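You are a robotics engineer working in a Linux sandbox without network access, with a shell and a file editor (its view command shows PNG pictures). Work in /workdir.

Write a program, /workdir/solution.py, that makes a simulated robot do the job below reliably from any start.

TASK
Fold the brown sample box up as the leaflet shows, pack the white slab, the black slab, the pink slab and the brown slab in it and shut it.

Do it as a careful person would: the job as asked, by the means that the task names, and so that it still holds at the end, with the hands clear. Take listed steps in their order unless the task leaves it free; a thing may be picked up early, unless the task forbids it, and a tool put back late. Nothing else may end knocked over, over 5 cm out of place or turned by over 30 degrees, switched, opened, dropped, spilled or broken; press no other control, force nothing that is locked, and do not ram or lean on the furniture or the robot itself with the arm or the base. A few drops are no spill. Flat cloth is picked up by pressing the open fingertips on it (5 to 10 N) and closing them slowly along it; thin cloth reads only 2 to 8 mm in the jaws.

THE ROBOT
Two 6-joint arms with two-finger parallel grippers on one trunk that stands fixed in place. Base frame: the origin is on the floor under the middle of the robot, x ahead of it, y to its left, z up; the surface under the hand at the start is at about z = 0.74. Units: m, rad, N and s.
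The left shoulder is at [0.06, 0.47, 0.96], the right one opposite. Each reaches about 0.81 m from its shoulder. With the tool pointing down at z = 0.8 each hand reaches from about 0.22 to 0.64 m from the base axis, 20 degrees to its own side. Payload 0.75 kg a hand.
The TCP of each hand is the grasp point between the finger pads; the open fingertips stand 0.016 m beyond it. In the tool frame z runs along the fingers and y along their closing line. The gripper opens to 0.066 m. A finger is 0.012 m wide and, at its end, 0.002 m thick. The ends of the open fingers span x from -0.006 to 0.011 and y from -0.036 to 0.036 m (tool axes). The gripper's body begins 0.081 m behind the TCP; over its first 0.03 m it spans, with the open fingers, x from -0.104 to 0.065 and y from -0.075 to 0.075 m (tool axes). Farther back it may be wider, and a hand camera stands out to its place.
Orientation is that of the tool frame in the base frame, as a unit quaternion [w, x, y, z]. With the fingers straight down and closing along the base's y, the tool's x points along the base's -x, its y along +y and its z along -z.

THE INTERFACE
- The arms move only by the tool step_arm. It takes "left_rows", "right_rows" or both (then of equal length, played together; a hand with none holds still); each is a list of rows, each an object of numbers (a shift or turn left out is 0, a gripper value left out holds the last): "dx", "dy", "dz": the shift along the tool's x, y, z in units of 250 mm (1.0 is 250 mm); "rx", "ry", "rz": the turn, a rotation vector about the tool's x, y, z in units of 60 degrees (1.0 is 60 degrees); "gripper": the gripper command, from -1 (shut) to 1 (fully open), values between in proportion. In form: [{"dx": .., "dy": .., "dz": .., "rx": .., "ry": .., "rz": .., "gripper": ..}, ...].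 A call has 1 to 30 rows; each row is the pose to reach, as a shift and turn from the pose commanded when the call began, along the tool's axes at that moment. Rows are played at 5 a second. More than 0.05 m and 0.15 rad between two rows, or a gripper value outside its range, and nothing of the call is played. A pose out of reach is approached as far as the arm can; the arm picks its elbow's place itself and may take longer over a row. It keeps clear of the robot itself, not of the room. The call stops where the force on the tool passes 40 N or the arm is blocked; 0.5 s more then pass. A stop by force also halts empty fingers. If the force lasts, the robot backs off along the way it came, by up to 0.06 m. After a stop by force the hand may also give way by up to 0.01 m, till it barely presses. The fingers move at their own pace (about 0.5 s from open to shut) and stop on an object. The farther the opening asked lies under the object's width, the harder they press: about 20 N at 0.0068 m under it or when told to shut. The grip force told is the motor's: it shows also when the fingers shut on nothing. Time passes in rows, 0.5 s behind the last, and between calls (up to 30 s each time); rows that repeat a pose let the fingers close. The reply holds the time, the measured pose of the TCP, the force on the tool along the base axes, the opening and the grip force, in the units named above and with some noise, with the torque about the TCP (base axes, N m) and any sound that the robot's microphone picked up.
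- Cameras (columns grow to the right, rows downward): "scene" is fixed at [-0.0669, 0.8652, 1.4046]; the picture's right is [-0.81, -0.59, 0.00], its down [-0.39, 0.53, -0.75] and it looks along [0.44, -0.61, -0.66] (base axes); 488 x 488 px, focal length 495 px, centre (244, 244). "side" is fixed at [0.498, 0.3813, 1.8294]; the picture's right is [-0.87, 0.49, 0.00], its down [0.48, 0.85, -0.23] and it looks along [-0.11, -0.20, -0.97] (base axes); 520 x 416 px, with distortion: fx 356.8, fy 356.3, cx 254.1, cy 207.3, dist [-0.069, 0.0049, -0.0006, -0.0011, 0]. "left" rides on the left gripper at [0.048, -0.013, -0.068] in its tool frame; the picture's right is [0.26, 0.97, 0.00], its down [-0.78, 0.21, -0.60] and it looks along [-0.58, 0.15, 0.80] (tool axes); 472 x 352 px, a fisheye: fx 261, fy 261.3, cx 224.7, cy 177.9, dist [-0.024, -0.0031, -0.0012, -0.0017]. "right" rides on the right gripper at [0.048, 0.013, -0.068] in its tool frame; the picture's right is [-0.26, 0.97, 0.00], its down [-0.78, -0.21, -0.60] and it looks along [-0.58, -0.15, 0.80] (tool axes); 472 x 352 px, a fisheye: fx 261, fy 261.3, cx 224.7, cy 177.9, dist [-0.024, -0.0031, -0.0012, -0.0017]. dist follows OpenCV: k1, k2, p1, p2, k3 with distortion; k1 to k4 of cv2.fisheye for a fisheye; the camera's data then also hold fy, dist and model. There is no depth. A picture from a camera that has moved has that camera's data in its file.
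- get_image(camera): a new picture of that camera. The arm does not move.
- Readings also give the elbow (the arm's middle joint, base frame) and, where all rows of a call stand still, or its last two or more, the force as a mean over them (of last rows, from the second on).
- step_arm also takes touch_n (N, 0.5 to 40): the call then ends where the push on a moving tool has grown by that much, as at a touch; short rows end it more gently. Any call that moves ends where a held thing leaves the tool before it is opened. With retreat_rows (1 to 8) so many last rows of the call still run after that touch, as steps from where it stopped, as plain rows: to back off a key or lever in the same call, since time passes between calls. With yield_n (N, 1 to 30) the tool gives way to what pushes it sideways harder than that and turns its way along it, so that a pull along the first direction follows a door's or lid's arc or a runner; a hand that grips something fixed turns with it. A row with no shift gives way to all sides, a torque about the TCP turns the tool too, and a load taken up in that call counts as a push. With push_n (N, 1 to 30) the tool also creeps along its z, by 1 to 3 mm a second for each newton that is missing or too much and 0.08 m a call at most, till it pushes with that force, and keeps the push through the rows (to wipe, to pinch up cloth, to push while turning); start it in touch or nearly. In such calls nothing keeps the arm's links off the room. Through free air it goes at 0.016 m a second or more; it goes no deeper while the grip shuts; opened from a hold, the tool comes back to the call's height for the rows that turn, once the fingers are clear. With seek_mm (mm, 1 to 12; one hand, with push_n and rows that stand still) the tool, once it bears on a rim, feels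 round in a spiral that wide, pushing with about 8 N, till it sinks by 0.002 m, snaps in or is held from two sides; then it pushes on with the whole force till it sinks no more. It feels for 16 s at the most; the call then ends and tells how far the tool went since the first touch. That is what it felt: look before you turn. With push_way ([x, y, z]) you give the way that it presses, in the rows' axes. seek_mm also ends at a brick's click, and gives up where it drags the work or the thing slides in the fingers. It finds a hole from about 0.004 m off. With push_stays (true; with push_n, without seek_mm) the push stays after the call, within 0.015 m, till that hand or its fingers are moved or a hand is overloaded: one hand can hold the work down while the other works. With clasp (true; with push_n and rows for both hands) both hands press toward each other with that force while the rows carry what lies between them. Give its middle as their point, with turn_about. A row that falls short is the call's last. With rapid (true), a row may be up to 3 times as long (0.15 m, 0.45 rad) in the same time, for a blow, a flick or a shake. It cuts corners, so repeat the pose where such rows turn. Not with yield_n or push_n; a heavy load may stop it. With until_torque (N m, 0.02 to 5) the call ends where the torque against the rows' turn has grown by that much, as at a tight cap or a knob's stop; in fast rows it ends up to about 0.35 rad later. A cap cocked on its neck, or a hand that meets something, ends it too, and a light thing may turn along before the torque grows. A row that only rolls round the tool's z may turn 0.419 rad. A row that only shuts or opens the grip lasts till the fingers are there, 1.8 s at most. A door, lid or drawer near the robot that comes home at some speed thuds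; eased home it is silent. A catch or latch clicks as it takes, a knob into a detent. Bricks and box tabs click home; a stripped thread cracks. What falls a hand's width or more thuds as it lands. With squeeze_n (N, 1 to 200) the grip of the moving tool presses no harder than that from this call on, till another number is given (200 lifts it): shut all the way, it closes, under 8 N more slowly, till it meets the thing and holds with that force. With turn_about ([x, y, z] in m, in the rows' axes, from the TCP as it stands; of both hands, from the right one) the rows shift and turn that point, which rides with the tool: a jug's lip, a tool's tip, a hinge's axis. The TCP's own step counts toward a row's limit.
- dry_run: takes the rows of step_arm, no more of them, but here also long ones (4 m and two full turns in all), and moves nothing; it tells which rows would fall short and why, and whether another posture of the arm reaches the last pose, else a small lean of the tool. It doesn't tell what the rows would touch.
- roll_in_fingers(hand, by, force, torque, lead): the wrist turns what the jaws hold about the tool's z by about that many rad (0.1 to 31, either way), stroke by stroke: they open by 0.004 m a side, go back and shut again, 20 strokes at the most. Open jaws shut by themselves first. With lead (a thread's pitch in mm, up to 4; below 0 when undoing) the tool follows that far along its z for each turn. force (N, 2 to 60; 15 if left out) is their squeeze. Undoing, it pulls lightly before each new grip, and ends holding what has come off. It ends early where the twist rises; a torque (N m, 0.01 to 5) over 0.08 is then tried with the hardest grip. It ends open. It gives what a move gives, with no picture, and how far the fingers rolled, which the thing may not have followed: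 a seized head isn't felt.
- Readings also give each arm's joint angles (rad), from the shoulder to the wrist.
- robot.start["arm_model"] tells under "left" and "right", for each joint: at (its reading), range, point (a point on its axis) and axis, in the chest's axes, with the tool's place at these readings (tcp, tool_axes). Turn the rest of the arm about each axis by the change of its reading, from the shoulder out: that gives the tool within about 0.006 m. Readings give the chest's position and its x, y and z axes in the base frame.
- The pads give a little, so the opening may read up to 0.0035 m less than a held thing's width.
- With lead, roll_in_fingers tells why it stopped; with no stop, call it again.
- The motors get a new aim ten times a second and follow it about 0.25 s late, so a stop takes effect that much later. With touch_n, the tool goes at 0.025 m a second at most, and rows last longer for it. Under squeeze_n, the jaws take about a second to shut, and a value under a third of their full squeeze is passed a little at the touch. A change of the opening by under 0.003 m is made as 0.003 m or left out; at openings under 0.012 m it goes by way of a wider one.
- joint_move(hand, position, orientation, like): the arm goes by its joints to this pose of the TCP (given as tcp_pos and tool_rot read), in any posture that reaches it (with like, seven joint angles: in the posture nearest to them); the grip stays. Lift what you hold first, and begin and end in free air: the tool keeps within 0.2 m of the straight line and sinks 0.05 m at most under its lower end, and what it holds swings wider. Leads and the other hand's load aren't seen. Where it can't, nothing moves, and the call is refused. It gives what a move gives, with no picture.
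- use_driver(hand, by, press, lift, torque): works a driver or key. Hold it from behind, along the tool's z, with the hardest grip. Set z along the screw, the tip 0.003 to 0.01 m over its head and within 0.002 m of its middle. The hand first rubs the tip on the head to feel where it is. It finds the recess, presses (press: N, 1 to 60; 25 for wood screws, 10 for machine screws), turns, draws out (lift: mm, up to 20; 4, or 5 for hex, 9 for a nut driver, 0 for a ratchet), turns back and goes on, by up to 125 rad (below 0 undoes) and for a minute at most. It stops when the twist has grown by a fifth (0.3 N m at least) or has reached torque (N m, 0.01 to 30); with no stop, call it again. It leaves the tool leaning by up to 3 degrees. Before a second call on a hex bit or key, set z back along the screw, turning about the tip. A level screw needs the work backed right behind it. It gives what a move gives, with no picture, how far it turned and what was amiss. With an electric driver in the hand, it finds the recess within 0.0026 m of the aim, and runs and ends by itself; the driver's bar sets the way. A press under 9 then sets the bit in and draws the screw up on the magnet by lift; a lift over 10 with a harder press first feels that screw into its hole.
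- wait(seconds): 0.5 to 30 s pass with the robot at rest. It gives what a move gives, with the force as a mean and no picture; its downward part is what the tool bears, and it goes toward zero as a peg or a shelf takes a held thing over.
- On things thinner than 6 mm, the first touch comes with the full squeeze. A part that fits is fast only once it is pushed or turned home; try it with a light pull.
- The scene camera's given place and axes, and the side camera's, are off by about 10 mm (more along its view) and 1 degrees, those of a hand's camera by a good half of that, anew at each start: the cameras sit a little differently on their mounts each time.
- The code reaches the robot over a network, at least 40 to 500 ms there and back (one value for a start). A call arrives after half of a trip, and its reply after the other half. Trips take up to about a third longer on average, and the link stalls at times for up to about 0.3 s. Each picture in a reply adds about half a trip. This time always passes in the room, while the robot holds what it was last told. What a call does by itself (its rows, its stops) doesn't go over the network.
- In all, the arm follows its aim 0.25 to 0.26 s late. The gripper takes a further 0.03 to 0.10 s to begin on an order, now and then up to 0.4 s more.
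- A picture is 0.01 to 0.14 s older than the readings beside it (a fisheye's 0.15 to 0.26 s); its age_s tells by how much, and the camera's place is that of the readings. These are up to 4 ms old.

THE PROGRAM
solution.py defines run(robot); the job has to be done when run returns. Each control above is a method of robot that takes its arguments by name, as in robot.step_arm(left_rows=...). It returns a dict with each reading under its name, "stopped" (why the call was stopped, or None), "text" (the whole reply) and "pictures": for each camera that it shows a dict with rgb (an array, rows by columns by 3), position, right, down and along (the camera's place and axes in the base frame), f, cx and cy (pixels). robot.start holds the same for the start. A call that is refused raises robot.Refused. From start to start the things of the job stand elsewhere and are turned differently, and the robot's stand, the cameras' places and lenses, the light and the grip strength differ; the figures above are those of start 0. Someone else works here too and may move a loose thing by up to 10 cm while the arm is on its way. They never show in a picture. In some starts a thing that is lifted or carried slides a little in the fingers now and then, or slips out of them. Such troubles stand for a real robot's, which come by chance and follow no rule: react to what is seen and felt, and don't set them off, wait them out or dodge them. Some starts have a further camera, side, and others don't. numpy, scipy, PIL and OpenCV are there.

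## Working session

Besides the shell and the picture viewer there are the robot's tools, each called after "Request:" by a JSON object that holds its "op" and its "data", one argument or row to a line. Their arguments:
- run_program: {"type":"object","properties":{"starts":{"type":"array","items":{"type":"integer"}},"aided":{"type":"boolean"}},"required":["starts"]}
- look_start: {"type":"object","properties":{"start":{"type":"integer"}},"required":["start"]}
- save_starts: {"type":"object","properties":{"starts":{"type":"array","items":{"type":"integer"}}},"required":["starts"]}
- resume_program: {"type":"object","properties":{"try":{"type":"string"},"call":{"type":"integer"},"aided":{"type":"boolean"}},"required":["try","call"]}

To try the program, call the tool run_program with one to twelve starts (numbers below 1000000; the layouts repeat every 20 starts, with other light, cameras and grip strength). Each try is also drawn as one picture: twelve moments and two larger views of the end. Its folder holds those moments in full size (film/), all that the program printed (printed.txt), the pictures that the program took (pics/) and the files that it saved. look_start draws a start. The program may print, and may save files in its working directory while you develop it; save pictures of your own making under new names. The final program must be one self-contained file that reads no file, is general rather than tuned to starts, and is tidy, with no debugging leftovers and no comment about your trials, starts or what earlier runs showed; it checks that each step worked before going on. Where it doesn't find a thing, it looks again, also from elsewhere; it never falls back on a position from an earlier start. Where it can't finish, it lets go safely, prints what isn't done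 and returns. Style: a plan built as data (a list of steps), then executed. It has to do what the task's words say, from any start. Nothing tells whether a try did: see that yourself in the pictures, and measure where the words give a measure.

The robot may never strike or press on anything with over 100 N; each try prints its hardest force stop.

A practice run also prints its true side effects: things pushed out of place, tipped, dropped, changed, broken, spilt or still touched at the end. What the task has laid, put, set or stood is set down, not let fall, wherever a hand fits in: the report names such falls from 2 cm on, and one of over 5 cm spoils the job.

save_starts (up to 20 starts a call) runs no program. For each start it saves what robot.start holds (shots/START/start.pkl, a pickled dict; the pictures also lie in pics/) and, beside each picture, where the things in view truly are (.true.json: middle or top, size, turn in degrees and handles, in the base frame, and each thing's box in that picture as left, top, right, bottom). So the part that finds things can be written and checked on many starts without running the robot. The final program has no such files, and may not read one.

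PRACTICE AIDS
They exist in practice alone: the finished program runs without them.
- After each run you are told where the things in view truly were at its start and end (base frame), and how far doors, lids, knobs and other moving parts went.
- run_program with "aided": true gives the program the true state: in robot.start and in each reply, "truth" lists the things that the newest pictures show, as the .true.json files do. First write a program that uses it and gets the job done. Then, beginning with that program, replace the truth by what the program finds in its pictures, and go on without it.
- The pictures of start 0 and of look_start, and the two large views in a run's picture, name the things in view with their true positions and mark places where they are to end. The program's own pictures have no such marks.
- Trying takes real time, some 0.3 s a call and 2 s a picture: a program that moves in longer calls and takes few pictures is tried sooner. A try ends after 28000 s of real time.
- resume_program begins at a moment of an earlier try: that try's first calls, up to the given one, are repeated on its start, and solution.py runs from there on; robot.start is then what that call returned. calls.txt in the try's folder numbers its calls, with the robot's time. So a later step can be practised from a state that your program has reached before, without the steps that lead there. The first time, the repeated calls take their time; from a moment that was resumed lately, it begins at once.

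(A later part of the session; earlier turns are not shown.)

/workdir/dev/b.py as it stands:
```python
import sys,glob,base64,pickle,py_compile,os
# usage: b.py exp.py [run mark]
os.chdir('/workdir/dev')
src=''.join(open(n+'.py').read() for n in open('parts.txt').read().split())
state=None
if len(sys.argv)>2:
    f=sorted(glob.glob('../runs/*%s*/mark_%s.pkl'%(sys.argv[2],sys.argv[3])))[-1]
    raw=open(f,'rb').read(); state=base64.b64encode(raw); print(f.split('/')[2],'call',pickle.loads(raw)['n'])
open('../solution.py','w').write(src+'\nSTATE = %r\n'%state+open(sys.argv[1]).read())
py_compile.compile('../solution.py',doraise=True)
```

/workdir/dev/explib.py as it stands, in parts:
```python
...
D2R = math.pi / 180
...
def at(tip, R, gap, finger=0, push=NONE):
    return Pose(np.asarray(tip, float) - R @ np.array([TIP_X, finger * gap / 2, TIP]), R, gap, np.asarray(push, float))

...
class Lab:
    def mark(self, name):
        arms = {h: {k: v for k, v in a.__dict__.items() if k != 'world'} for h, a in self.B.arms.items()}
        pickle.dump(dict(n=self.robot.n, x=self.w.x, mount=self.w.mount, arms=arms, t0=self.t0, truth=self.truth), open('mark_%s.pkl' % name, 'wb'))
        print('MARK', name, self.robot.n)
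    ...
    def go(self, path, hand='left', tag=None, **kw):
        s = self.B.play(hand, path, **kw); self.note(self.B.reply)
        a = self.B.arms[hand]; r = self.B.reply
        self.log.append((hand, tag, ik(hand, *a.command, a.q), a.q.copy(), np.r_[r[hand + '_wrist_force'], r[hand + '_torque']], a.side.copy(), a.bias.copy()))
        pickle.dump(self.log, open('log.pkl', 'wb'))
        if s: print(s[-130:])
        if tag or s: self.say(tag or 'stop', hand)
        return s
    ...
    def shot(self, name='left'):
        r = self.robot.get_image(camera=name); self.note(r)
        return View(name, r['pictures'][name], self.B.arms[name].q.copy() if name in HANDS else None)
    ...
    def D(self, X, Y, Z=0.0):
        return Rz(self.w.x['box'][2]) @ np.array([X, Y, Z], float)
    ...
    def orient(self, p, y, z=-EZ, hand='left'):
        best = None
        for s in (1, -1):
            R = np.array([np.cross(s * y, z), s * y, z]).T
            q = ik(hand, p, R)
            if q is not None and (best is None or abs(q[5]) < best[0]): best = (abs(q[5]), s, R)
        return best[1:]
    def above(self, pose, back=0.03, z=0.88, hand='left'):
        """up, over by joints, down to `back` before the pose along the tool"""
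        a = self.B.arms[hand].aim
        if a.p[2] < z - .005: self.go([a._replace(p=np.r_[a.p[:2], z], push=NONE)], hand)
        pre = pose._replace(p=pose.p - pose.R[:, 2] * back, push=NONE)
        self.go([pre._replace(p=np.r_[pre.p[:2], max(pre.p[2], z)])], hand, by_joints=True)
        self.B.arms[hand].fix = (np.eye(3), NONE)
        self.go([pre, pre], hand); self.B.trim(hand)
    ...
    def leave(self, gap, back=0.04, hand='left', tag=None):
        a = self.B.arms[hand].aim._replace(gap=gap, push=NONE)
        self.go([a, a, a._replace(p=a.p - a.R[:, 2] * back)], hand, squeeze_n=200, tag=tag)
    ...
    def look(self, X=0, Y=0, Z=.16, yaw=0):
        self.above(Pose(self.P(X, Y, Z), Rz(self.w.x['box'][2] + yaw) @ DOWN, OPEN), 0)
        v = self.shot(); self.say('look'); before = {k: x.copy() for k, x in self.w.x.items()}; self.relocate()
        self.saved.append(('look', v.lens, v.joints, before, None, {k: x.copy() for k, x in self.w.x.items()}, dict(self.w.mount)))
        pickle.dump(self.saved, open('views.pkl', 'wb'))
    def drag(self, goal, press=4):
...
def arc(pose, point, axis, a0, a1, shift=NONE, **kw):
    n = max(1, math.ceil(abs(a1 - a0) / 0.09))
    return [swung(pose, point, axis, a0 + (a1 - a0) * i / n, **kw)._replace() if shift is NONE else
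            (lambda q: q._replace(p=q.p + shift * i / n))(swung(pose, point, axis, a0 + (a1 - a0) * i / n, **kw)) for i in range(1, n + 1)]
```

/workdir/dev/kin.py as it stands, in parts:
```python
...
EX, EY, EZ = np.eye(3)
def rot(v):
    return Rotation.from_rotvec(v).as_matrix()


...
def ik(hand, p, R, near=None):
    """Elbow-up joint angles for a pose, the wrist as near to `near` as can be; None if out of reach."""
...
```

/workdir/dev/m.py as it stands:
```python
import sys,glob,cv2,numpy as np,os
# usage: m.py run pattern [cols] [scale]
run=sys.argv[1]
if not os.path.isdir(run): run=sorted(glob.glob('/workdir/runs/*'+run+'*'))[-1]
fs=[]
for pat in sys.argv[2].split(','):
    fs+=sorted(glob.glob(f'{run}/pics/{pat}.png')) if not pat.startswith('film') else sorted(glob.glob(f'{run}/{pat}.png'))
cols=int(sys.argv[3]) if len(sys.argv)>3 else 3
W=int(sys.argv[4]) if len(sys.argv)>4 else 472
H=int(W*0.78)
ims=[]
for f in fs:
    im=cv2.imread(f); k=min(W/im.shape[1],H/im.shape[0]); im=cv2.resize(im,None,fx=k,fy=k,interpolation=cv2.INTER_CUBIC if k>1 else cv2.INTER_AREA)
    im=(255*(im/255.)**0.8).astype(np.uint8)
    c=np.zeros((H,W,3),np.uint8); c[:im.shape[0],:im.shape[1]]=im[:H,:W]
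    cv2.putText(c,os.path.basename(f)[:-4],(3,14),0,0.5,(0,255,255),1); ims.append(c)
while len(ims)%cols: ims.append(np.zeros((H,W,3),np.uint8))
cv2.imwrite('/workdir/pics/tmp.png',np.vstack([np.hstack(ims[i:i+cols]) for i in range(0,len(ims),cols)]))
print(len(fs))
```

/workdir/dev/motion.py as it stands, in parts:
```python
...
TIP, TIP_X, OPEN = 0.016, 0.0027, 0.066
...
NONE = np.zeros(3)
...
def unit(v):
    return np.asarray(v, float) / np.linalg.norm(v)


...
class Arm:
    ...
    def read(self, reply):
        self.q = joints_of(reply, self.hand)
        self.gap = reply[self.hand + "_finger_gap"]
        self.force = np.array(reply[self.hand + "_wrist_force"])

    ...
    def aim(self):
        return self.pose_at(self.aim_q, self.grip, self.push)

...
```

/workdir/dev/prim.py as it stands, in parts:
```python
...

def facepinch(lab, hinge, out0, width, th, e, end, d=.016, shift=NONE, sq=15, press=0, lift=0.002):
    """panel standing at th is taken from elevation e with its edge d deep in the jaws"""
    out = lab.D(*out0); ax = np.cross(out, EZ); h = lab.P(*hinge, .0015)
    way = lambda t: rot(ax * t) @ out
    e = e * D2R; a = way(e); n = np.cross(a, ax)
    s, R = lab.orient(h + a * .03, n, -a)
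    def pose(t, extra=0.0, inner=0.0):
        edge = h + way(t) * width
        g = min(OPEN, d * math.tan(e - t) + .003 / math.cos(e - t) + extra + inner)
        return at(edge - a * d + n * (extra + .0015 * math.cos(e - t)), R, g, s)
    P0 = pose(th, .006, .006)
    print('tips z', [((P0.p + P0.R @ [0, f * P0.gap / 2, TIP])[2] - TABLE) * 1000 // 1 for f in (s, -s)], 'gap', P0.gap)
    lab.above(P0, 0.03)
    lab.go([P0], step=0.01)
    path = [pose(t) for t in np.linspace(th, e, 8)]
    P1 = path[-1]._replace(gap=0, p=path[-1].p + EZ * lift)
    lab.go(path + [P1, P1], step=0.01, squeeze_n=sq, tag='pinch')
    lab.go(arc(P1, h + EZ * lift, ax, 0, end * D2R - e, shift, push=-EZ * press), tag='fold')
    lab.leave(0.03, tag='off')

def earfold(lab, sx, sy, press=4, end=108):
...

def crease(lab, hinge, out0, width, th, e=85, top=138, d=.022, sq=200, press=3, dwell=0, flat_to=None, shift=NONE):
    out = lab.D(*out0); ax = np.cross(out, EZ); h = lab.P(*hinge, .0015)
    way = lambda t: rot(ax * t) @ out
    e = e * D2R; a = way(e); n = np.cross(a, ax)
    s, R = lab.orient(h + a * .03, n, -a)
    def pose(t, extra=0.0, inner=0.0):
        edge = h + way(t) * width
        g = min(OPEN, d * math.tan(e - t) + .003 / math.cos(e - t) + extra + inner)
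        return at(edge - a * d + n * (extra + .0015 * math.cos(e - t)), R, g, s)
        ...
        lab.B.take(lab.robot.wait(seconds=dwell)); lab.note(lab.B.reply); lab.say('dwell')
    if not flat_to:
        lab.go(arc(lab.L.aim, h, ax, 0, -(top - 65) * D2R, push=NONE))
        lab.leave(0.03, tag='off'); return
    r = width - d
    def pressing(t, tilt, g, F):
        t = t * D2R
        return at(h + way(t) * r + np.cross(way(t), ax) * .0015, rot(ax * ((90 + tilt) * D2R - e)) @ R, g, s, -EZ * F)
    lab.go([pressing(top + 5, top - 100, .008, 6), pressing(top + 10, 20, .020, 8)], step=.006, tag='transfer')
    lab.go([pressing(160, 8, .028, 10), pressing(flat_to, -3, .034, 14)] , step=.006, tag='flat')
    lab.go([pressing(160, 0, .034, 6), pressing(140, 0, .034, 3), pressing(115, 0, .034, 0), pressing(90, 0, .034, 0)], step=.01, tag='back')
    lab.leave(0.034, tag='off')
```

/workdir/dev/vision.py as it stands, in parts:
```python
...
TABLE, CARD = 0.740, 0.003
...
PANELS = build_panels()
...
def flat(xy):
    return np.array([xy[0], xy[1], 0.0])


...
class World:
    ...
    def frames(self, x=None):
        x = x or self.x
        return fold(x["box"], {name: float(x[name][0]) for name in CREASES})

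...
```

Request:
{"op": "resume_program", "data": {
  "try": "017_start11",
  "call": 83,
  "aided": true
}}

```text
start 11: the program ran to its end; ended at 270 s after 25 calls; force stops 0; side effects: none; picture: runs/018_start11/film.png
truly, at the start (base frame, m): brown sample box middle [0.375, 0.269, 0.741], turned 1.0 degrees; white slab middle [0.456, -0.212, 0.759], turned 10.0 degrees; brown sample box inside top [0.375, 0.271, 0.743], turned 1.0 degrees; black slab middle [0.545, -0.199, 0.759], turned 5.0 degrees; pink slab middle [0.441, -0.108, 0.759], turned 7.0 degrees; brown slab middle [0.53, -0.095, 0.759], turned 12.0 degrees; sample job board middle [0.493, -0.154, 0.744], turned 8.0 degrees; brown sample box inner wall middle [0.379, 0.09, 0.741], turned to 0.0 degrees (shut 90.0, open 0.0); brown sample box front wall middle [0.378, 0.147, 0.741], turned to -0.0 degrees (shut 90.0, open 0.0); brown sample box left side middle [0.257, 0.266, 0.741], turned to 0.0 degrees (shut 90.0, open 0.0); brown sample box wall top middle [0.378, 0.118, 0.741], turned to -0.0 degrees (shut 90.0, open 0.0); brown sample box left front ear middle [0.261, 0.144, 0.741], turned to -0.0 degrees (shut 90.0, open 0.0); brown sample box right side middle [0.492, 0.272, 0.741], turned to 0.0 degrees (shut 90.0, open 0.0); brown sample box right front ear middle [0.495, 0.15, 0.741], turned to -0.0 degrees (shut 90.0, open 0.0); brown sample box back wall middle [0.371, 0.391, 0.741], turned to -0.0 degrees (shut 90.0, open 0.0); brown sample box left back ear middle [0.255, 0.388, 0.741], turned to 0.0 degrees (shut 90.0, open 0.0)
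truly, at the end (base frame, m): brown sample box middle [0.441, 0.307, 0.742], turned 6.0 degrees; white slab middle [0.456, -0.212, 0.759], turned 10.0 degrees; brown sample box inside top [0.441, 0.309, 0.743], turned 6.0 degrees; black slab middle [0.545, -0.199, 0.759], turned 5.0 degrees; pink slab middle [0.441, -0.108, 0.759], turned 7.0 degrees; brown slab middle [0.53, -0.095, 0.759], turned 12.0 degrees; brown sample box left side middle [0.343, 0.297, 0.766], turned to 73.1 degrees (shut 90.0, open 0.0); brown sample box right side middle [0.543, 0.318, 0.765], turned to 64.3 degrees (shut 90.0, open 0.0); brown sample box left front ear middle [0.355, 0.175, 0.766], turned to -1.2 degrees (shut 90.0, open 0.0); brown sample box left back ear middle [0.329, 0.418, 0.766], turned to -1.3 degrees (shut 90.0, open 0.0); brown sample box front wall middle [0.454, 0.186, 0.742], turned to 0.1 degrees (shut 90.0, open 0.0); brown sample box back wall middle [0.428, 0.429, 0.741], turned to -0.0 degrees (shut 90.0, open 0.0); brown sample box wall top middle [0.457, 0.157, 0.742], turned to 0.2 degrees (shut 90.0, open 0.0); brown sample box right front ear middle [0.556, 0.196, 0.764], turned to -0.0 degrees (shut 90.0, open 0.0); brown sample box right back ear middle [0.53, 0.439, 0.765], turned to 0.5 degrees (shut 90.0, open 0.0); brown sample box inner wall middle [0.46, 0.129, 0.742], turned to 0.1 degrees (shut 90.0, open 0.0)
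truly, parts that move: brown sample box inner wall turns from 90 (shut) to 0 (open) degrees: 0 at the start, 0 to 0.1 on the way, 0.1 at the end; brown sample box front wall turns from 90 (shut) to 0 (open) degrees: -0 at the start, -0 to 0.7 on the way, 0.1 at the end; brown sample box left side turns from 90 (shut) to 0 (open) degrees: 0 at the start, 0 to 136.5 on the way, 73.1 at the end; brown sample box wall top turns from 90 (shut) to 0 (open) degrees: -0 at the start, -0 to 0.3 on the way, 0.2 at the end; brown sample box left front ear turns from 90 (shut) to 0 (open) degrees: -0 at the start, -1.3 to 1.3 on the way, -1.2 at the end; brown sample box right side turns from 90 (shut) to 0 (open) degrees: 0 at the start, 0 to 128.9 on the way, 64.3 at the end; brown sample box right front ear turns from 90 (shut) to 0 (open) degrees: -0 at the start, -0 to -0 on the way, -0 at the end; brown sample box back wall turns from 90 (shut) to 0 (open) degrees: -0 at the start, -2.6 to 0.5 on the way, -0 at the end
pinch    e[ 0 -1 -4] r[0.2 0.2 0. ] F[18 -7 -5] g1.8/27 | box 408,302,742 y4 t0 S-=40 S+=83 FE-=0 BE-=0 BE+=1 WT=0 IW=0 LID=0 FLAP=0 W-=1 W+=1 
fold     e[-1  1 -3] r[0.1 0.8 0.6] F[2 0 7] g2.0/28 | box 403,304,741 y4 t0 S-=40 S+=127 FE-=0 BE-=0 BE+=0 WT=0 IW=0 LID=0 FLAP=0 W-=1 W+=1 
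dwell    e[-1  1 -3] r[0.5 0.6 0.4] F[0 1 7] g1.8/27 | box 403,304,741 y4 t0 S-=40 S+=128 FE-=0 BE-=0 BE+=0 WT=0 IW=0 LID=0 FLAP=0 W-=1 W+=1 
off      e[ 1 -1 -2] r[ 0.1 -0.1  0.1] F[-26   8   2] g29.8/0 | box 410,302,742 y4 t0 S-=40 S+=64 FE-=0 BE-=0 BE+=0 FW=0 WT=0 IW=0 LID=0 FLAP=0 W-=1 W+=1 
look     e[ 1  0 -1] r[ 0.3  0.1 -0.1] F[13 -6 -2] g64.0/0 | box 410,302,742 y4 t0 S-=40 S+=64 FE-=0 BE-=0 BE+=0 FW=0 WT=0 IW=0 LID=0 FLAP=0 W-=1 W+=1 
pinch    e[ 2 -1  0] r[-0.2 -0.3  0.3] F[-9  7  4] g2.0/23 | box 413,303,743 y5 t1 S-=82 S+=64 FE-=0 BE-=0 BE+=0 FW=0 WT=0 IW=0 BW=0 LID=0 FLAP=0 W-=1 W+=1 
fold     e[ 1  0 -2] r[ 0.3 -0.7  0.1] F[-13   5  11] g2.0/23 | box 413,304,741 y5 t0 S-=136 S+=64 FE-=-1 BE-=-1 BE+=0 WT=0 IW=0 LID=0 FLAP=0 W-=1 W+=1 
transfer e[-1  0 -4] r[0.6 0.4 0.3] F[ 9 -6  2] g20.6/3 | box 420,305,741 y5 t0 S-=130 S+=64 FE-=-1 BE-=-1 BE+=0 WT=0 IW=0 LID=0 FLAP=0 W-=1 W+=1 
flat     e[-5  2 -3] r[0.7 1.1 0.8] F[ 3 -4 11] g33.4/0 | box 437,307,741 y6 t0 S-=78 S+=64 FE-=-1 BE-=-1 BE+=0 FW=0 WT=0 IW=0 LID=0 FLAP=0 W-=1 W+=1 
back     e[ 1 -1 -1] r[0.1 0.1 0.6] F[10 -6 -6] g34.2/0 | box 441,307,742 y6 t0 S-=73 S+=64 FE-=-1 BE-=-1 BE+=0 FW=0 WT=0 IW=0 LID=0 FLAP=0 W-=1 W+=1 
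off      e[ 1 -2 -1] r[-0.1 -0.   0.9] F[-1  2 -9] g34.2/0 | box 441,307,742 y6 t0 S-=73 S+=64 FE-=-1 BE-=-1 BE+=0 FW=0 WT=0 IW=0 LID=0 FLAP=0 W-=1 W+=1 
look     e[ 2 -2 -1] r[-0.1 -0.1  0.4] F[-11   6  -1] g64.2/0 | box 441,307,742 y6 t0 S-=73 S+=64 FE-=-1 BE-=-1 BE+=0 FW=0 WT=0 IW=0 LID=0 FLAP=0 W-=1 W+=1
```

```bash
cd /workdir/dev && python3 - <<'E'
s=open('prim.py').read()
old=s[s.index("    lab.go([pressing(top + 5"):s.index("    lab.go([pressing(160, 0, .034, 6)")]
new='''    lab.go([pressing(top + 12, top - 92, .014, 5)._replace(gap=0)], step=.006, tag='lead')
    lab.go([pressing(top + 10, top - 95, .014, 6)] * 2, step=.006, tag='open')
    lab.go([pressing(top + 12, 30, .018, 8), pressing(165, 10, .028, 10)], step=.006, tag='transfer')
    lab.go([pressing(flat_to, -3, .034, 16)] * 2, step=.006, tag='flat')
'''
open('prim.py','w').write(s.replace(old,new))
E
cat > exp.py <<'E'
def run(robot):
    lab = Lab(robot)
    crease(lab, (-.0915, 0), (-1, 0), .0503, lab.w.x['side-'][0], top=150, flat_to=180); lab.look()
    crease(lab, (.0915, 0), (1, 0), .0503, lab.w.x['side+'][0], top=150, d=.016, flat_to=180); lab.look()
    lab.mark('d')
    earfold(lab, -1, -1, press=0, end=150); lab.look()
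E
python3 b.py exp.py 017 c
```

```text
017_start11 call 83
```

Request:
{"op": "resume_program", "data": {
  "try": "017_start11",
  "call": 83,
  "aided": true
}}

```text
start 11: the program ran to its end; ended at 285 s after 41 calls; force stops 1, the hardest at 40 N; side effects: none; picture: runs/019_start11/film.png
truly, at the start (base frame, m): brown sample box middle [0.375, 0.269, 0.741], turned 1.0 degrees; white slab middle [0.456, -0.212, 0.759], turned 10.0 degrees; brown sample box inside top [0.375, 0.271, 0.743], turned 1.0 degrees; black slab middle [0.545, -0.199, 0.759], turned 5.0 degrees; pink slab middle [0.441, -0.108, 0.759], turned 7.0 degrees; brown slab middle [0.53, -0.095, 0.759], turned 12.0 degrees; sample job board middle [0.493, -0.154, 0.744], turned 8.0 degrees; brown sample box inner wall middle [0.379, 0.09, 0.741], turned to 0.0 degrees (shut 90.0, open 0.0); brown sample box front wall middle [0.378, 0.147, 0.741], turned to -0.0 degrees (shut 90.0, open 0.0); brown sample box left side middle [0.257, 0.266, 0.741], turned to 0.0 degrees (shut 90.0, open 0.0); brown sample box wall top middle [0.378, 0.118, 0.741], turned to -0.0 degrees (shut 90.0, open 0.0); brown sample box left front ear middle [0.261, 0.144, 0.741], turned to -0.0 degrees (shut 90.0, open 0.0); brown sample box right side middle [0.492, 0.272, 0.741], turned to 0.0 degrees (shut 90.0, open 0.0); brown sample box right front ear middle [0.495, 0.15, 0.741], turned to -0.0 degrees (shut 90.0, open 0.0); brown sample box back wall middle [0.371, 0.391, 0.741], turned to -0.0 degrees (shut 90.0, open 0.0); brown sample box left back ear middle [0.255, 0.388, 0.741], turned to 0.0 degrees (shut 90.0, open 0.0)
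truly, at the end (base frame, m): brown sample box middle [0.383, 0.327, 0.742], turned 4.0 degrees; white slab middle [0.456, -0.212, 0.759], turned 10.0 degrees; brown sample box inside top [0.383, 0.329, 0.743], turned 4.0 degrees; black slab middle [0.545, -0.199, 0.759], turned 5.0 degrees; pink slab middle [0.441, -0.108, 0.759], turned 7.0 degrees; brown slab middle [0.53, -0.095, 0.759], turned 12.0 degrees; brown sample box right side middle [0.479, 0.334, 0.767], turned to 78.9 degrees (shut 90.0, open 0.0); brown sample box left front ear middle [0.318, 0.223, 0.774], turned to 76.6 degrees (shut 90.0, open 0.0); brown sample box left side middle [0.284, 0.321, 0.766], turned to 72.5 degrees (shut 90.0, open 0.0); brown sample box right front ear middle [0.487, 0.211, 0.767], turned to 0.9 degrees (shut 90.0, open 0.0); brown sample box front wall middle [0.391, 0.205, 0.742], turned to 0.1 degrees (shut 90.0, open 0.0); brown sample box wall top middle [0.393, 0.176, 0.742], turned to 0.2 degrees (shut 90.0, open 0.0); brown sample box right back ear middle [0.47, 0.455, 0.767], turned to 0.9 degrees (shut 90.0, open 0.0); brown sample box back wall middle [0.374, 0.449, 0.742], turned to -0.0 degrees (shut 90.0, open 0.0); brown sample box inner wall middle [0.395, 0.148, 0.742], turned to 0.1 degrees (shut 90.0, open 0.0); brown sample box left back ear middle [0.272, 0.442, 0.765], turned to -7.1 degrees (shut 90.0, open 0.0)
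truly, parts that move: brown sample box inner wall turns from 90 (shut) to 0 (open) degrees: 0 at the start, 0 to 0.1 on the way, 0.1 at the end; brown sample box front wall turns from 90 (shut) to 0 (open) degrees: -0 at the start, -0 to 0.4 on the way, 0.1 at the end; brown sample box left side turns from 90 (shut) to 0 (open) degrees: 0 at the start, 0 to 144.3 on the way, 72.5 at the end; brown sample box wall top turns from 90 (shut) to 0 (open) degrees: -0 at the start, -0 to 0.2 on the way, 0.2 at the end; brown sample box left front ear turns from 90 (shut) to 0 (open) degrees: -0 at the start, -21.5 to 144.8 on the way, 76.6 at the end; brown sample box right side turns from 90 (shut) to 0 (open) degrees: 0 at the start, 0 to 142.1 on the way, 78.9 at the end; brown sample box right front ear turns from 90 (shut) to 0 (open) degrees: -0 at the start, -13 to 0.9 on the way, 0.9 at the end; brown sample box back wall turns from 90 (shut) to 0 (open) degrees: -0 at the start, -0.2 to 0.1 on the way, -0 at the end
e[-1 -1  5] r[0.3 0.4 0.2] F[10 -6 -7] g33.8/0 | box 438,308,742 y5 t0 S-=78 S+=53 FE-=-7 BE-=-7 BE+=1 WT=0 IW=0 LID=0 FLAP=0 W-=1 W+=1 
off      e[-3 -3  6] r[-0.1 -0.   0.4] F[ -1   2 -10] g33.8/0 | box 438,308,742 y5 t0 S-=78 S+=53 FE-=-7 BE-=-7 BE+=1 WT=0 IW=0 LID=0 FLAP=0 W-=1 W+=1 
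look     e[0 0 0] r[0. 0. 0.] F[-10   5  -2] g65.8/0 | box 438,308,742 y5 t0 S-=78 S+=53 FE-=-7 BE-=-7 BE+=1 WT=0 IW=0 LID=0 FLAP=0 W-=1 W+=1 
pinch    e[ 2  2 -1] r[-0.1 -0.2  0.3] F[17 -5 -3] g2.0/21 | box 438,306,742 y5 t0 S-=78 S+=83 FE-=-7 BE-=-7 BE+=1 WT=0 IW=0 LID=0 FLAP=0 W-=1 W+=1 
fold     e[4 1 5] r[-0.  -0.7  0.6] F[ 1  0 14] g3.6/26 | box 436,307,741 y6 t0 S-=78 S+=139 FE-=-7 FE+=-4 BE-=-7 BE+=-4 WT=0 IW=0 LID=0 FLAP=0 W-=1 W+=1 
lead     e[ 9  1 14] r[-0.3 -2.2  0.8] F[ 4  6 27] g3.2/25 | box 436,307,741 y6 t0 S-=78 S+=141 FE-=-7 FE+=-13 BE-=-7 BE+=-12 WT=0 IW=0 LID=0 FLAP=0 W-=1 W+=1 
open     e[8 1 7] r[-0.3 -0.8  1.1] F[-2  3  6] g15.6/5 | box 436,307,741 y6 t0 S-=78 S+=139 FE-=-7 FE+=-6 BE-=-7 BE+=-6 WT=0 IW=0 LID=0 FLAP=0 W-=1 W+=1 
transfer e[8 3 6] r[-0.  -1.4  0.3] F[-5  5 16] g29.2/4 | box 434,307,741 y6 t0 S-=78 S+=142 FE-=-7 FE+=-12 BE-=-7 BE+=-12 WT=0 IW=0 LID=0 FLAP=0 W-=1 W+=1 
flat     e[ 5  4 -2] r[ 0.3 -0.6 -0.3] F[-5  5 17] g33.2/5 | box 406,307,741 y2 t0 S-=78 S+=89 FE-=-7 FE+=0 BE-=-7 BE+=0 FW=0 WT=0 IW=0 BW=0 LID=0 FLAP=0 W-=1 W+=1 
back     e[1 2 1] r[ 0.3 -0.2  0. ] F[-15   7   2] g35.0/0 | box 401,307,742 y3 t0 S-=78 S+=79 FE-=-7 FE+=0 BE-=-7 BE+=0 FW=0 WT=0 IW=0 LID=0 FLAP=0 W-=1 W+=1 
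off      e[ 1  3 -5] r[0.6 0.3 0.4] F[ 0  0 -8] g35.0/0 | box 401,307,742 y3 t0 S-=78 S+=78 FE-=-7 FE+=0 BE-=-7 BE+=0 FW=0 WT=0 IW=0 LID=0 FLAP=0 W-=1 W+=1 
look     e[1 0 0] r[ 0.3 -0.   0. ] F[13 -7 -1] g64.0/0 | box 401,307,742 y3 t0 S-=78 S+=78 FE-=-7 FE+=0 BE-=-7 BE+=0 FW=0 WT=0 IW=0 LID=0 FLAP=0 W-=1 W+=1 
MARK d 113
front ear- e[2 0 1] r[ 0.  -0.2  0.2] F[-6  7  2] g2.0/17 | box 403,307,742 y3 t0 S-=78 S+=78 FE-=-6 FE+=0 BE-=-7 BE+=0 FW=0 WT=0 IW=0 LID=0 FLAP=0 W-=1 W+=1 
fold     e[2 2 0] r[ 0.3 -0.3 -0.4] F[ 8 -9 -8] g2.0/17 | box 395,317,742 y8 t0 S-=77 S+=78 FE-=144 FE+=0 BE-=-7 BE+=0 FW=0 WT=0 IW=0 BW=0 LID=0 FLAP=0 W-=1 W+=1 
off      e[ 1  2 -1] r[ 0.2 -0.1  0.1] F[ 1  0 -8] g20.0/0 | box 383,327,742 y4 t0 S-=72 S+=78 FE-=78 FE+=0 BE-=-7 BE+=0 FW=0 WT=0 IW=0 LID=0 FLAP=0 W-=1 W+=1 
look     e[0 1 2] r[ 0.3 -0.3  0.2] F[-11   5  -1] g66.0/0 | box 383,327,742 y4 t0 S-=72 S+=78 FE-=76 FE+=0 BE-=-7 BE+=0 FW=0 WT=0 IW=0 LID=0 FLAP=0 W-=1 W+=1
```

```bash
cd /workdir && head -7 runs/019_start11/printed.txt | cut -c1-170; python3 dev/m.py 019 'film/*' 4 330; ls runs/019_start11/film
```

```text
pinch    e[ 2 -2  2] r[-0.1 -0.2 -0. ] F[-9  7  3] g2.0/30 | box 412,303,743 y4 t1 S-=82 S+=53 FE-=0 BE-=0 BE+=1 FW=0 WT=0 IW=0 BW=0 LID=0 FLAP=0 W-=1 W+=1 
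fold     e[ 4 -2  4] r[-0.3 -1.5 -0. ] F[-18   6  20] g3.2/33 | box 416,302,742 y4 t0 S-=140 S+=53 FE-=-9 BE-=-9 BE+=1 FW=0 WT=0 IW=0 LID=0 FLAP=0 W-=1 W+=1 
 the force on the tool passed its limit at 40 N (the readings are from after the stop); the commanded pose is now the measured one
lead     e[0 0 0] r[0. 0. 0.] F[-6  2  5] g2.2/31 | box 419,302,742 y4 t0 S-=144 S+=53 FE-=-21 BE-=-21 BE+=1 FW=0 WT=0 IW=0 LID=0 FLAP=0 W-=1 W+=1 
open     e[ 1 -2  4] r[-0.5 -1.  -0.3] F[12 -7  4] g15.2/3 | box 421,302,741 y4 t0 S-=136 S+=53 FE-=-7 BE-=-7 BE+=1 FW=0 WT=0 IW=0 LID=0 FLAP=0 W-=1 W+=1 
transfer e[-6  2 -2] r[0.8 1.1 0.1] F[10 -7 -6] g28.0/0 | box 435,307,742 y4 t0 S-=90 S+=53 FE-=-7 BE-=-7 BE+=1 FW=0 WT=0 IW=0 LID=0 FLAP=0 W-=1 W+=1 
flat     e[-10   2  -2] r[1.5 1.9 0.3] F[ 5 -6  4] g33.2/0 | box 438,308,741 y5 t0 S-=78 S+=53 FE-=-7 BE-=-7 BE+=1 WT=0 IW=0 LID=0 FLAP=0 W-=1 W+=1 
12
00_183s.png
01_195s.png
02_195s.png
03_207s.png
04_218s.png
05_229s.png
06_229s.png
07_242s.png
08_256s.png
09_274s.png
10_274s.png
11_285s.png
```

View /workdir/pics/tmp.png

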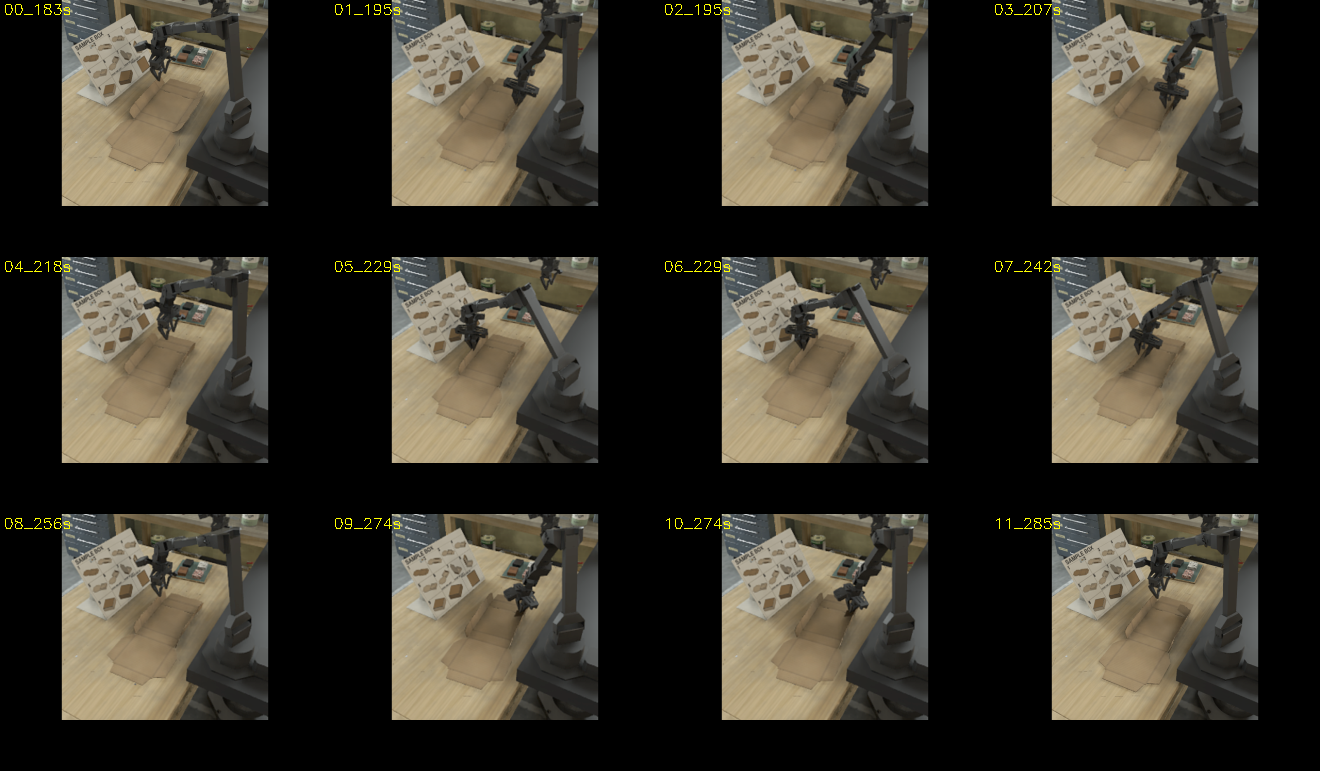

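```bash
cd /workdir
cd dev && python3 - <<'E'
s=open('prim.py').read()
s=s[:s.index('def facepinch')]+s[s.index('def crease'):]
s+='''

def grasp_on(lab, name, spot, way, paths=lambda P: []):
    """pinch pose on a panel: spot and finger way in the flat blank; the flip that suits the wrist best"""
    R, t = lab.w.frames()[name]
    tip, z = R @ flat(spot) + t, R @ flat(way)
    best = None
    for s in (1, -1):
        P = at(tip, np.array([np.cross(s * R[:, 2], z), s * R[:, 2], z]).T, 0)
        qs = [ik('left', p.p, p.R) for p in [P] + paths(P)]
        if all(q is not None for q in qs):
            roll = np.unwrap([q[5] + q[3] * math.cos(q[4]) for q in qs]); cost = np.abs(roll).max()
            if best is None or cost < best[0]: best = cost, P, s
    return best[1:]

def crease_of(lab, name):
    parent, point, out, _ = PANELS[name]
    R, t = lab.w.frames()[parent]
    return R @ flat(point) + t, R @ np.cross(flat(out), EZ)

def earfold(lab, sx, sy, end=158):
    name = ('back ear' if sy > 0 else 'front ear') + '+-'[sx < 0]
    h, ax = crease_of(lab, name); th = lab.w.x[name][0]
    P, s = grasp_on(lab, name, (sx * .124, sy * .133), (-sx, 0), lambda P: arc(P, h, ax, 0, end * D2R - th))
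    lab.above(P._replace(gap=.025), 0.03)
    lab.go([P._replace(gap=.025)], step=0.01)
    lab.go([P, P, P], squeeze_n=200)
    lab.go(arc(P, h, ax, 0, end * D2R - th), tag='fold')
    lab.go(arc(P, h, ax, end * D2R - th, 90 * D2R - th))
    lab.leave(0.02)

def pitch(lab, sx, sy, angle=55, press=5):
    name = ('back ear' if sy > 0 else 'front ear') + '+-'[sx < 0]
    h, ax = crease_of(lab, 'back' if sy > 0 else 'front')
    R, t = lab.w.frames()[name]
    way = (R.T @ -EZ)[:2]
    P, s = grasp_on(lab, name, (sx * .110, sy * .122), unit(way), lambda P: arc(P, h, ax, 0, -angle * D2R))
    lab.above(P._replace(gap=.025), 0.04)
    lab.go([P._replace(gap=.025)], step=0.01)
    lab.go([P, P, P], squeeze_n=200, tag='pinch')
    lab.go(arc(P, h, ax, 0, -angle * D2R, push=-EZ * press), tag='pitch')
    lab.go(arc(P, h, ax, -angle * D2R, 0), tag='back')
    lab.leave(0.02)
'''
open('prim.py','w').write(s)
E
cat > exp.py <<'E'
def run(robot):
    lab = Lab(robot)
    for sx, sy in ((-1, -1), (1, -1), (-1, 1), (1, 1)):
        earfold(lab, sx, sy); lab.look()
    lab.mark('e')
    pitch(lab, -1, -1); lab.look(0, -.05)
    lab.mark('f')
E
python3 b.py exp.py 019 d
```

```text
019_start11 call 113
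```

Request:
{"op": "resume_program", "data": {
  "try": "019_start11",
  "call": 113,
  "aided": true
}}

```text
start 11: the program ran to its end; ended at 395 s after 59 calls; force stops 1, the hardest at 40 N; side effects: none; picture: runs/020_start11/film.png
truly, at the start (base frame, m): brown sample box middle [0.375, 0.269, 0.741], turned 1.0 degrees; white slab middle [0.456, -0.212, 0.759], turned 10.0 degrees; brown sample box inside top [0.375, 0.271, 0.743], turned 1.0 degrees; black slab middle [0.545, -0.199, 0.759], turned 5.0 degrees; pink slab middle [0.441, -0.108, 0.759], turned 7.0 degrees; brown slab middle [0.53, -0.095, 0.759], turned 12.0 degrees; sample job board middle [0.493, -0.154, 0.744], turned 8.0 degrees; brown sample box inner wall middle [0.379, 0.09, 0.741], turned to 0.0 degrees (shut 90.0, open 0.0); brown sample box front wall middle [0.378, 0.147, 0.741], turned to -0.0 degrees (shut 90.0, open 0.0); brown sample box left side middle [0.257, 0.266, 0.741], turned to 0.0 degrees (shut 90.0, open 0.0); brown sample box wall top middle [0.378, 0.118, 0.741], turned to -0.0 degrees (shut 90.0, open 0.0); brown sample box left front ear middle [0.261, 0.144, 0.741], turned to -0.0 degrees (shut 90.0, open 0.0); brown sample box right side middle [0.492, 0.272, 0.741], turned to 0.0 degrees (shut 90.0, open 0.0); brown sample box right front ear middle [0.495, 0.15, 0.741], turned to -0.0 degrees (shut 90.0, open 0.0); brown sample box back wall middle [0.371, 0.391, 0.741], turned to -0.0 degrees (shut 90.0, open 0.0); brown sample box left back ear middle [0.255, 0.388, 0.741], turned to 0.0 degrees (shut 90.0, open 0.0)
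truly, at the end (base frame, m): brown sample box middle [0.403, 0.324, 0.742], turned 8.0 degrees; white slab middle [0.456, -0.212, 0.759], turned 10.0 degrees; brown sample box inside top [0.402, 0.326, 0.743], turned 8.0 degrees; black slab middle [0.545, -0.199, 0.759], turned 5.0 degrees; pink slab middle [0.441, -0.108, 0.759], turned 7.0 degrees; brown slab middle [0.53, -0.095, 0.759], turned 12.0 degrees; brown sample box right front ear middle [0.485, 0.236, 0.773], turned to 80.2 degrees (shut 90.0, open 0.0); brown sample box left front ear middle [0.349, 0.217, 0.772], turned to 79.6 degrees (shut 90.0, open 0.0); brown sample box front wall middle [0.42, 0.205, 0.752], turned to 23.6 degrees (shut 90.0, open 0.0); brown sample box wall top middle [0.423, 0.179, 0.763], turned to 0.5 degrees (shut 90.0, open 0.0); brown sample box inner wall middle [0.427, 0.153, 0.775], turned to 0.1 degrees (shut 90.0, open 0.0); brown sample box right side middle [0.499, 0.338, 0.767], turned to 77.6 degrees (shut 90.0, open 0.0); brown sample box left side middle [0.307, 0.31, 0.767], turned to 79.0 degrees (shut 90.0, open 0.0); brown sample box right back ear middle [0.458, 0.429, 0.773], turned to 83.0 degrees (shut 90.0, open 0.0); brown sample box left back ear middle [0.321, 0.41, 0.772], turned to 82.6 degrees (shut 90.0, open 0.0); brown sample box back wall middle [0.385, 0.445, 0.742], turned to -0.1 degrees (shut 90.0, open 0.0)
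truly, parts that move: brown sample box inner wall turns from 90 (shut) to 0 (open) degrees: 0 at the start, 0 to 0.1 on the way, 0.1 at the end; brown sample box front wall turns from 90 (shut) to 0 (open) degrees: -0 at the start, -0 to 53 on the way, 23.6 at the end; brown sample box left side turns from 90 (shut) to 0 (open) degrees: 0 at the start, 0 to 144.3 on the way, 79 at the end; brown sample box wall top turns from 90 (shut) to 0 (open) degrees: -0 at the start, -0 to 0.5 on the way, 0.5 at the end; brown sample box left front ear turns from 90 (shut) to 0 (open) degrees: -0 at the start, -21.5 to 153 on the way, 79.6 at the end; brown sample box right side turns from 90 (shut) to 0 (open) degrees: 0 at the start, 0 to 142.1 on the way, 77.6 at the end; brown sample box right front ear turns from 90 (shut) to 0 (open) degrees: -0 at the start, -13 to 149.9 on the way, 80.2 at the end; brown sample box back wall turns from 90 (shut) to 0 (open) degrees: -0 at the start, -2.6 to 0.7 on the way, -0.1 at the end
fold     e[1 2 1] r[ 0.1 -0.5 -0.2] F[ 8 -8 -8] g1.8/33 | box 394,319,743 y8 t1 S-=76 S+=78 FE-=153 FE+=0 BE-=-7 BE+=0 FW=0 WT=0 IW=0 LID=0 FLAP=0 W-=1 W+=1 
look     e[0 2 1] r[ 0.2 -0.3  0.3] F[-12   6  -1] g65.8/0 | box 393,316,742 y9 t0 S-=77 S+=78 FE-=81 FE+=0 BE-=-7 BE+=0 FW=0 WT=0 IW=0 LID=0 FLAP=0 W-=1 W+=1 
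fold     e[1 1 1] r[ 0.2 -0.2  0.6] F[-15   9   2] g1.8/33 | box 404,330,745 y2 t1 S-=77 S+=77 FE-=81 FE+=149 BE-=-7 BE+=0 FW=0 WT=0 IW=0 BW=0 LID=0 FLAP=0 W-=1 W+=1 
look     e[ 0  1 -1] r[ 0.1 -0.3  0.1] F[10 -9 -1] g65.8/0 | box 404,330,742 y2 t0 S-=77 S+=78 FE-=81 FE+=81 BE-=-7 BE+=0 WT=0 IW=0 LID=0 FLAP=0 W-=1 W+=1 
fold     e[ 0 -1  0] r[-0.1 -0.2 -0. ] F[ 9 -3 -6] g1.8/33 | box 402,328,742 y2 t0 S-=79 S+=78 FE-=81 FE+=81 BE-=157 BE+=0 FW=0 WT=0 IW=0 BW=0 LID=0 FLAP=0 W-=1 W+=1 
look     e[-1 -3 -3] r[-0.2  0.4 -0.2] F[-11   6  -1] g65.6/0 | box 402,328,742 y2 t0 S-=78 S+=78 FE-=81 FE+=81 BE-=82 BE+=0 FW=0 WT=0 IW=0 BW=0 LID=0 FLAP=0 W-=1 W+=1 
fold     e[1 0 1] r[-0.2  0.   0.2] F[-15   4   2] g1.8/34 | box 408,322,742 y6 t0 S-=78 S+=78 FE-=81 FE+=81 BE-=82 BE+=154 FW=0 WT=0 IW=0 BW=0 FLAP=0 W-=1 W+=1 
look     e[ 2  1 -1] r[0.3 0.3 0.4] F[14 -6 -2] g65.8/0 | box 408,322,742 y6 t0 S-=78 S+=77 FE-=81 FE+=81 BE-=82 BE+=83 FW=0 WT=0 IW=0 FLAP=0 W-=1 W+=1 
MARK e 161
pinch    e[ 0  0 -1] r[ 0.1  0.  -0.1] F[-1  0  7] g1.8/34 | box 408,321,742 y6 t0 S-=78 S+=77 FE-=81 FE+=81 BE-=82 BE+=83 FW=0 WT=0 IW=0 BW=0 FLAP=0 W-=1 W+=1 
pitch    e[ 0 -1  0] r[-1.   1.   0.6] F[-10  21  17] g1.8/33 | box 409,283,819 y7 t53 S-=79 S+=77 FE-=79 FE+=80 BE-=82 BE+=83 FW=53 WT=0 IW=0 BW=-2 FLAP=0 W-=1 W+=1 
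back     e[-1 -1 -1] r[ 0.3  0.1 -0.2] F[  7 -10  -3] g1.8/33 | box 403,324,742 y8 t0 S-=79 S+=77 FE-=79 FE+=80 BE-=82 BE+=83 FW=23 WT=0 IW=0 BW=0 FLAP=0 W-=1 W+=1 
look     e[-1  0  0] r[ 0.2  0.3 -0.1] F[-8  4 -3] g66.0/0 | box 403,324,742 y8 t0 S-=79 S+=77 FE-=79 FE+=80 BE-=82 BE+=83 FW=23 WT=0 IW=0 BW=0 FLAP=0 W-=1 W+=1 
MARK f 172
```

```bash
cd /workdir/dev && cat >> prim.py <<'E'

def frontup(lab, e=42, top=97, X=0.0):
    width = .107; th = lab.w.x['front'][0]; e = e * D2R
    out = lab.D(0, -1); ax = np.cross(out, EZ); h = lab.P(X, -.0965, .0015)
    way = lambda t: rot(ax * t) @ out
    a = way(e); n = np.cross(a, ax)
    s, R = lab.orient(h + a * .03, n, -a)
    edge0 = h + way(th) * width
    d = min(.068, (edge0[2] - TABLE - .008) / math.sin(e))
    def pose(t, extra=0.0, inner=0.0):
        edge = h + way(t) * width
        g = min(OPEN, d * math.tan(e - t) + .003 / math.cos(e - t) + extra + inner)
        return at(edge - a * d + n * (extra + .0015 * math.cos(e - t)), R, g, s)
    P0 = pose(th, .005, .010); print('d', d, P0.gap)
    lab.above(P0, d + .01)
    lab.go([P0], step=0.015, tag='in')
    path = [pose(t) for t in np.linspace(th, e, 6)]
    P1 = at(h + a * .043, R, 0)
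    lab.go(path[:2] + [at(h + a * .043, R, .014), P1, P1, P1], step=0.006, squeeze_n=200, tag='pinch')
    lab.go(arc(P1, h, ax, 0, top * D2R - e, push=-EZ * 2), tag='fold')
    lab.go(arc(P1, h, ax, top * D2R - e, 48 * D2R - e))
    a = lab.L.aim._replace(gap=.02, push=NONE)
    lab.go([a, a, a._replace(p=a.p - a.R[:, 2] * .08)], tag='off')

def curl(f, r, i, along):
    """(inward, up) of a point on the inner wall, from the front crease"""
    angles = np.cumsum([f, r, i]) * D2R; L = np.array([.0515, .007, along])
    return np.array([-L @ np.cos(angles), L @ np.sin(angles) + .0015])

def rollover(lab, X=-.0, r=.032, top=165):
    f0, r0, i0 = (lab.w.x[k][0] / D2R for k in ('front', 'rim', 'inner'))
    ax = lab.D(-1, 0)
    s, R0 = lab.orient(lab.P(X, -.1, .05), lab.D(0, -1))
    if R0[:, 0] @ lab.D(1, 0) * X < 0: print('camera side', R0[:, 0])
    def pose(state, lean, gap, finger=0, lift=0.0, F=0.0, along=r):
        u, z = curl(*state, along); phi = sum(state) * D2R
        u, z = u - .0015 * abs(finger) * math.sin(phi), z - .0015 * abs(finger) * math.cos(phi)
        return at(lab.P(X, -.0965 + u, z + lift), rot(ax * lean * D2R) @ R0, gap, s * finger, -EZ * F)
    def shape(x):
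        t = x if x < 11 else (x - 6.05) / .45
        return min(90, f0 + x), max(r0 + x, t), max(i0 + x, t)
    states = [shape(x) for x in np.arange(0, 60, 1.0)]
    states = [st for st in states if sum(st) <= top]
    P0 = pose(states[0], sum(states[0]) - 90, .024)
    lab.above(P0, .035)
    lab.go([P0], step=.01)
    lab.go([P0._replace(gap=0)] * 3, squeeze_n=200, tag='pinch')
    lab.go([pose(st, sum(st) - 90, 0, lift=.002) for st in states[1:]], tag='curl'); print(states[-1])
    st = states[-1]; f = st[0]
    lab.go([pose(st, sum(st) - 92, .014, 1, F=4)] * 2, tag='open')
    lab.go([pose((f + 3, 51, 51), 35, .024, 1, F=5)], tag='pivot')
    lab.go([pose((80, 55, 55), -15, .028, 1, F=6)], tag='pivot2')
    lab.shot('scene')
    lab.go([pose((80, 55, 55), -15, .0, 1, F=6)], step=.003, tag='close')
    lab.go([pose((80, 55, 55), 20, .0, -1, F=6, along=r + .003)], tag='swap')
    lab.go([pose((80, 55, 55), 20, .06, -1, F=6, along=r + .003)], step=.005, tag='wide')
    lab.go([pose((86, 63, 63), 0, .055, -1, F=7, along=r + .003)], step=.006, tag='down')
    lab.shot('left')
    P = at(lab.P(X, -.093, .022), R0, 0, 0, -EZ * 2)
    lab.go([pose((88, 75, 75), 0, .030, -1, F=5, along=r + .003), P._replace(gap=.014), P, P, P], step=.004, tag='squeeze')
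    lab.leave(.03, .05, tag='off')
E
cat > exp.py <<'E'
def run(robot):
    lab = Lab(robot)
    frontup(lab); lab.look(0, -.05, .2); lab.mark('g')
    rollover(lab); lab.look(0, -.02); lab.mark('h')
E
python3 b.py exp.py 020 f
```

```text
020_start11 call 172
```

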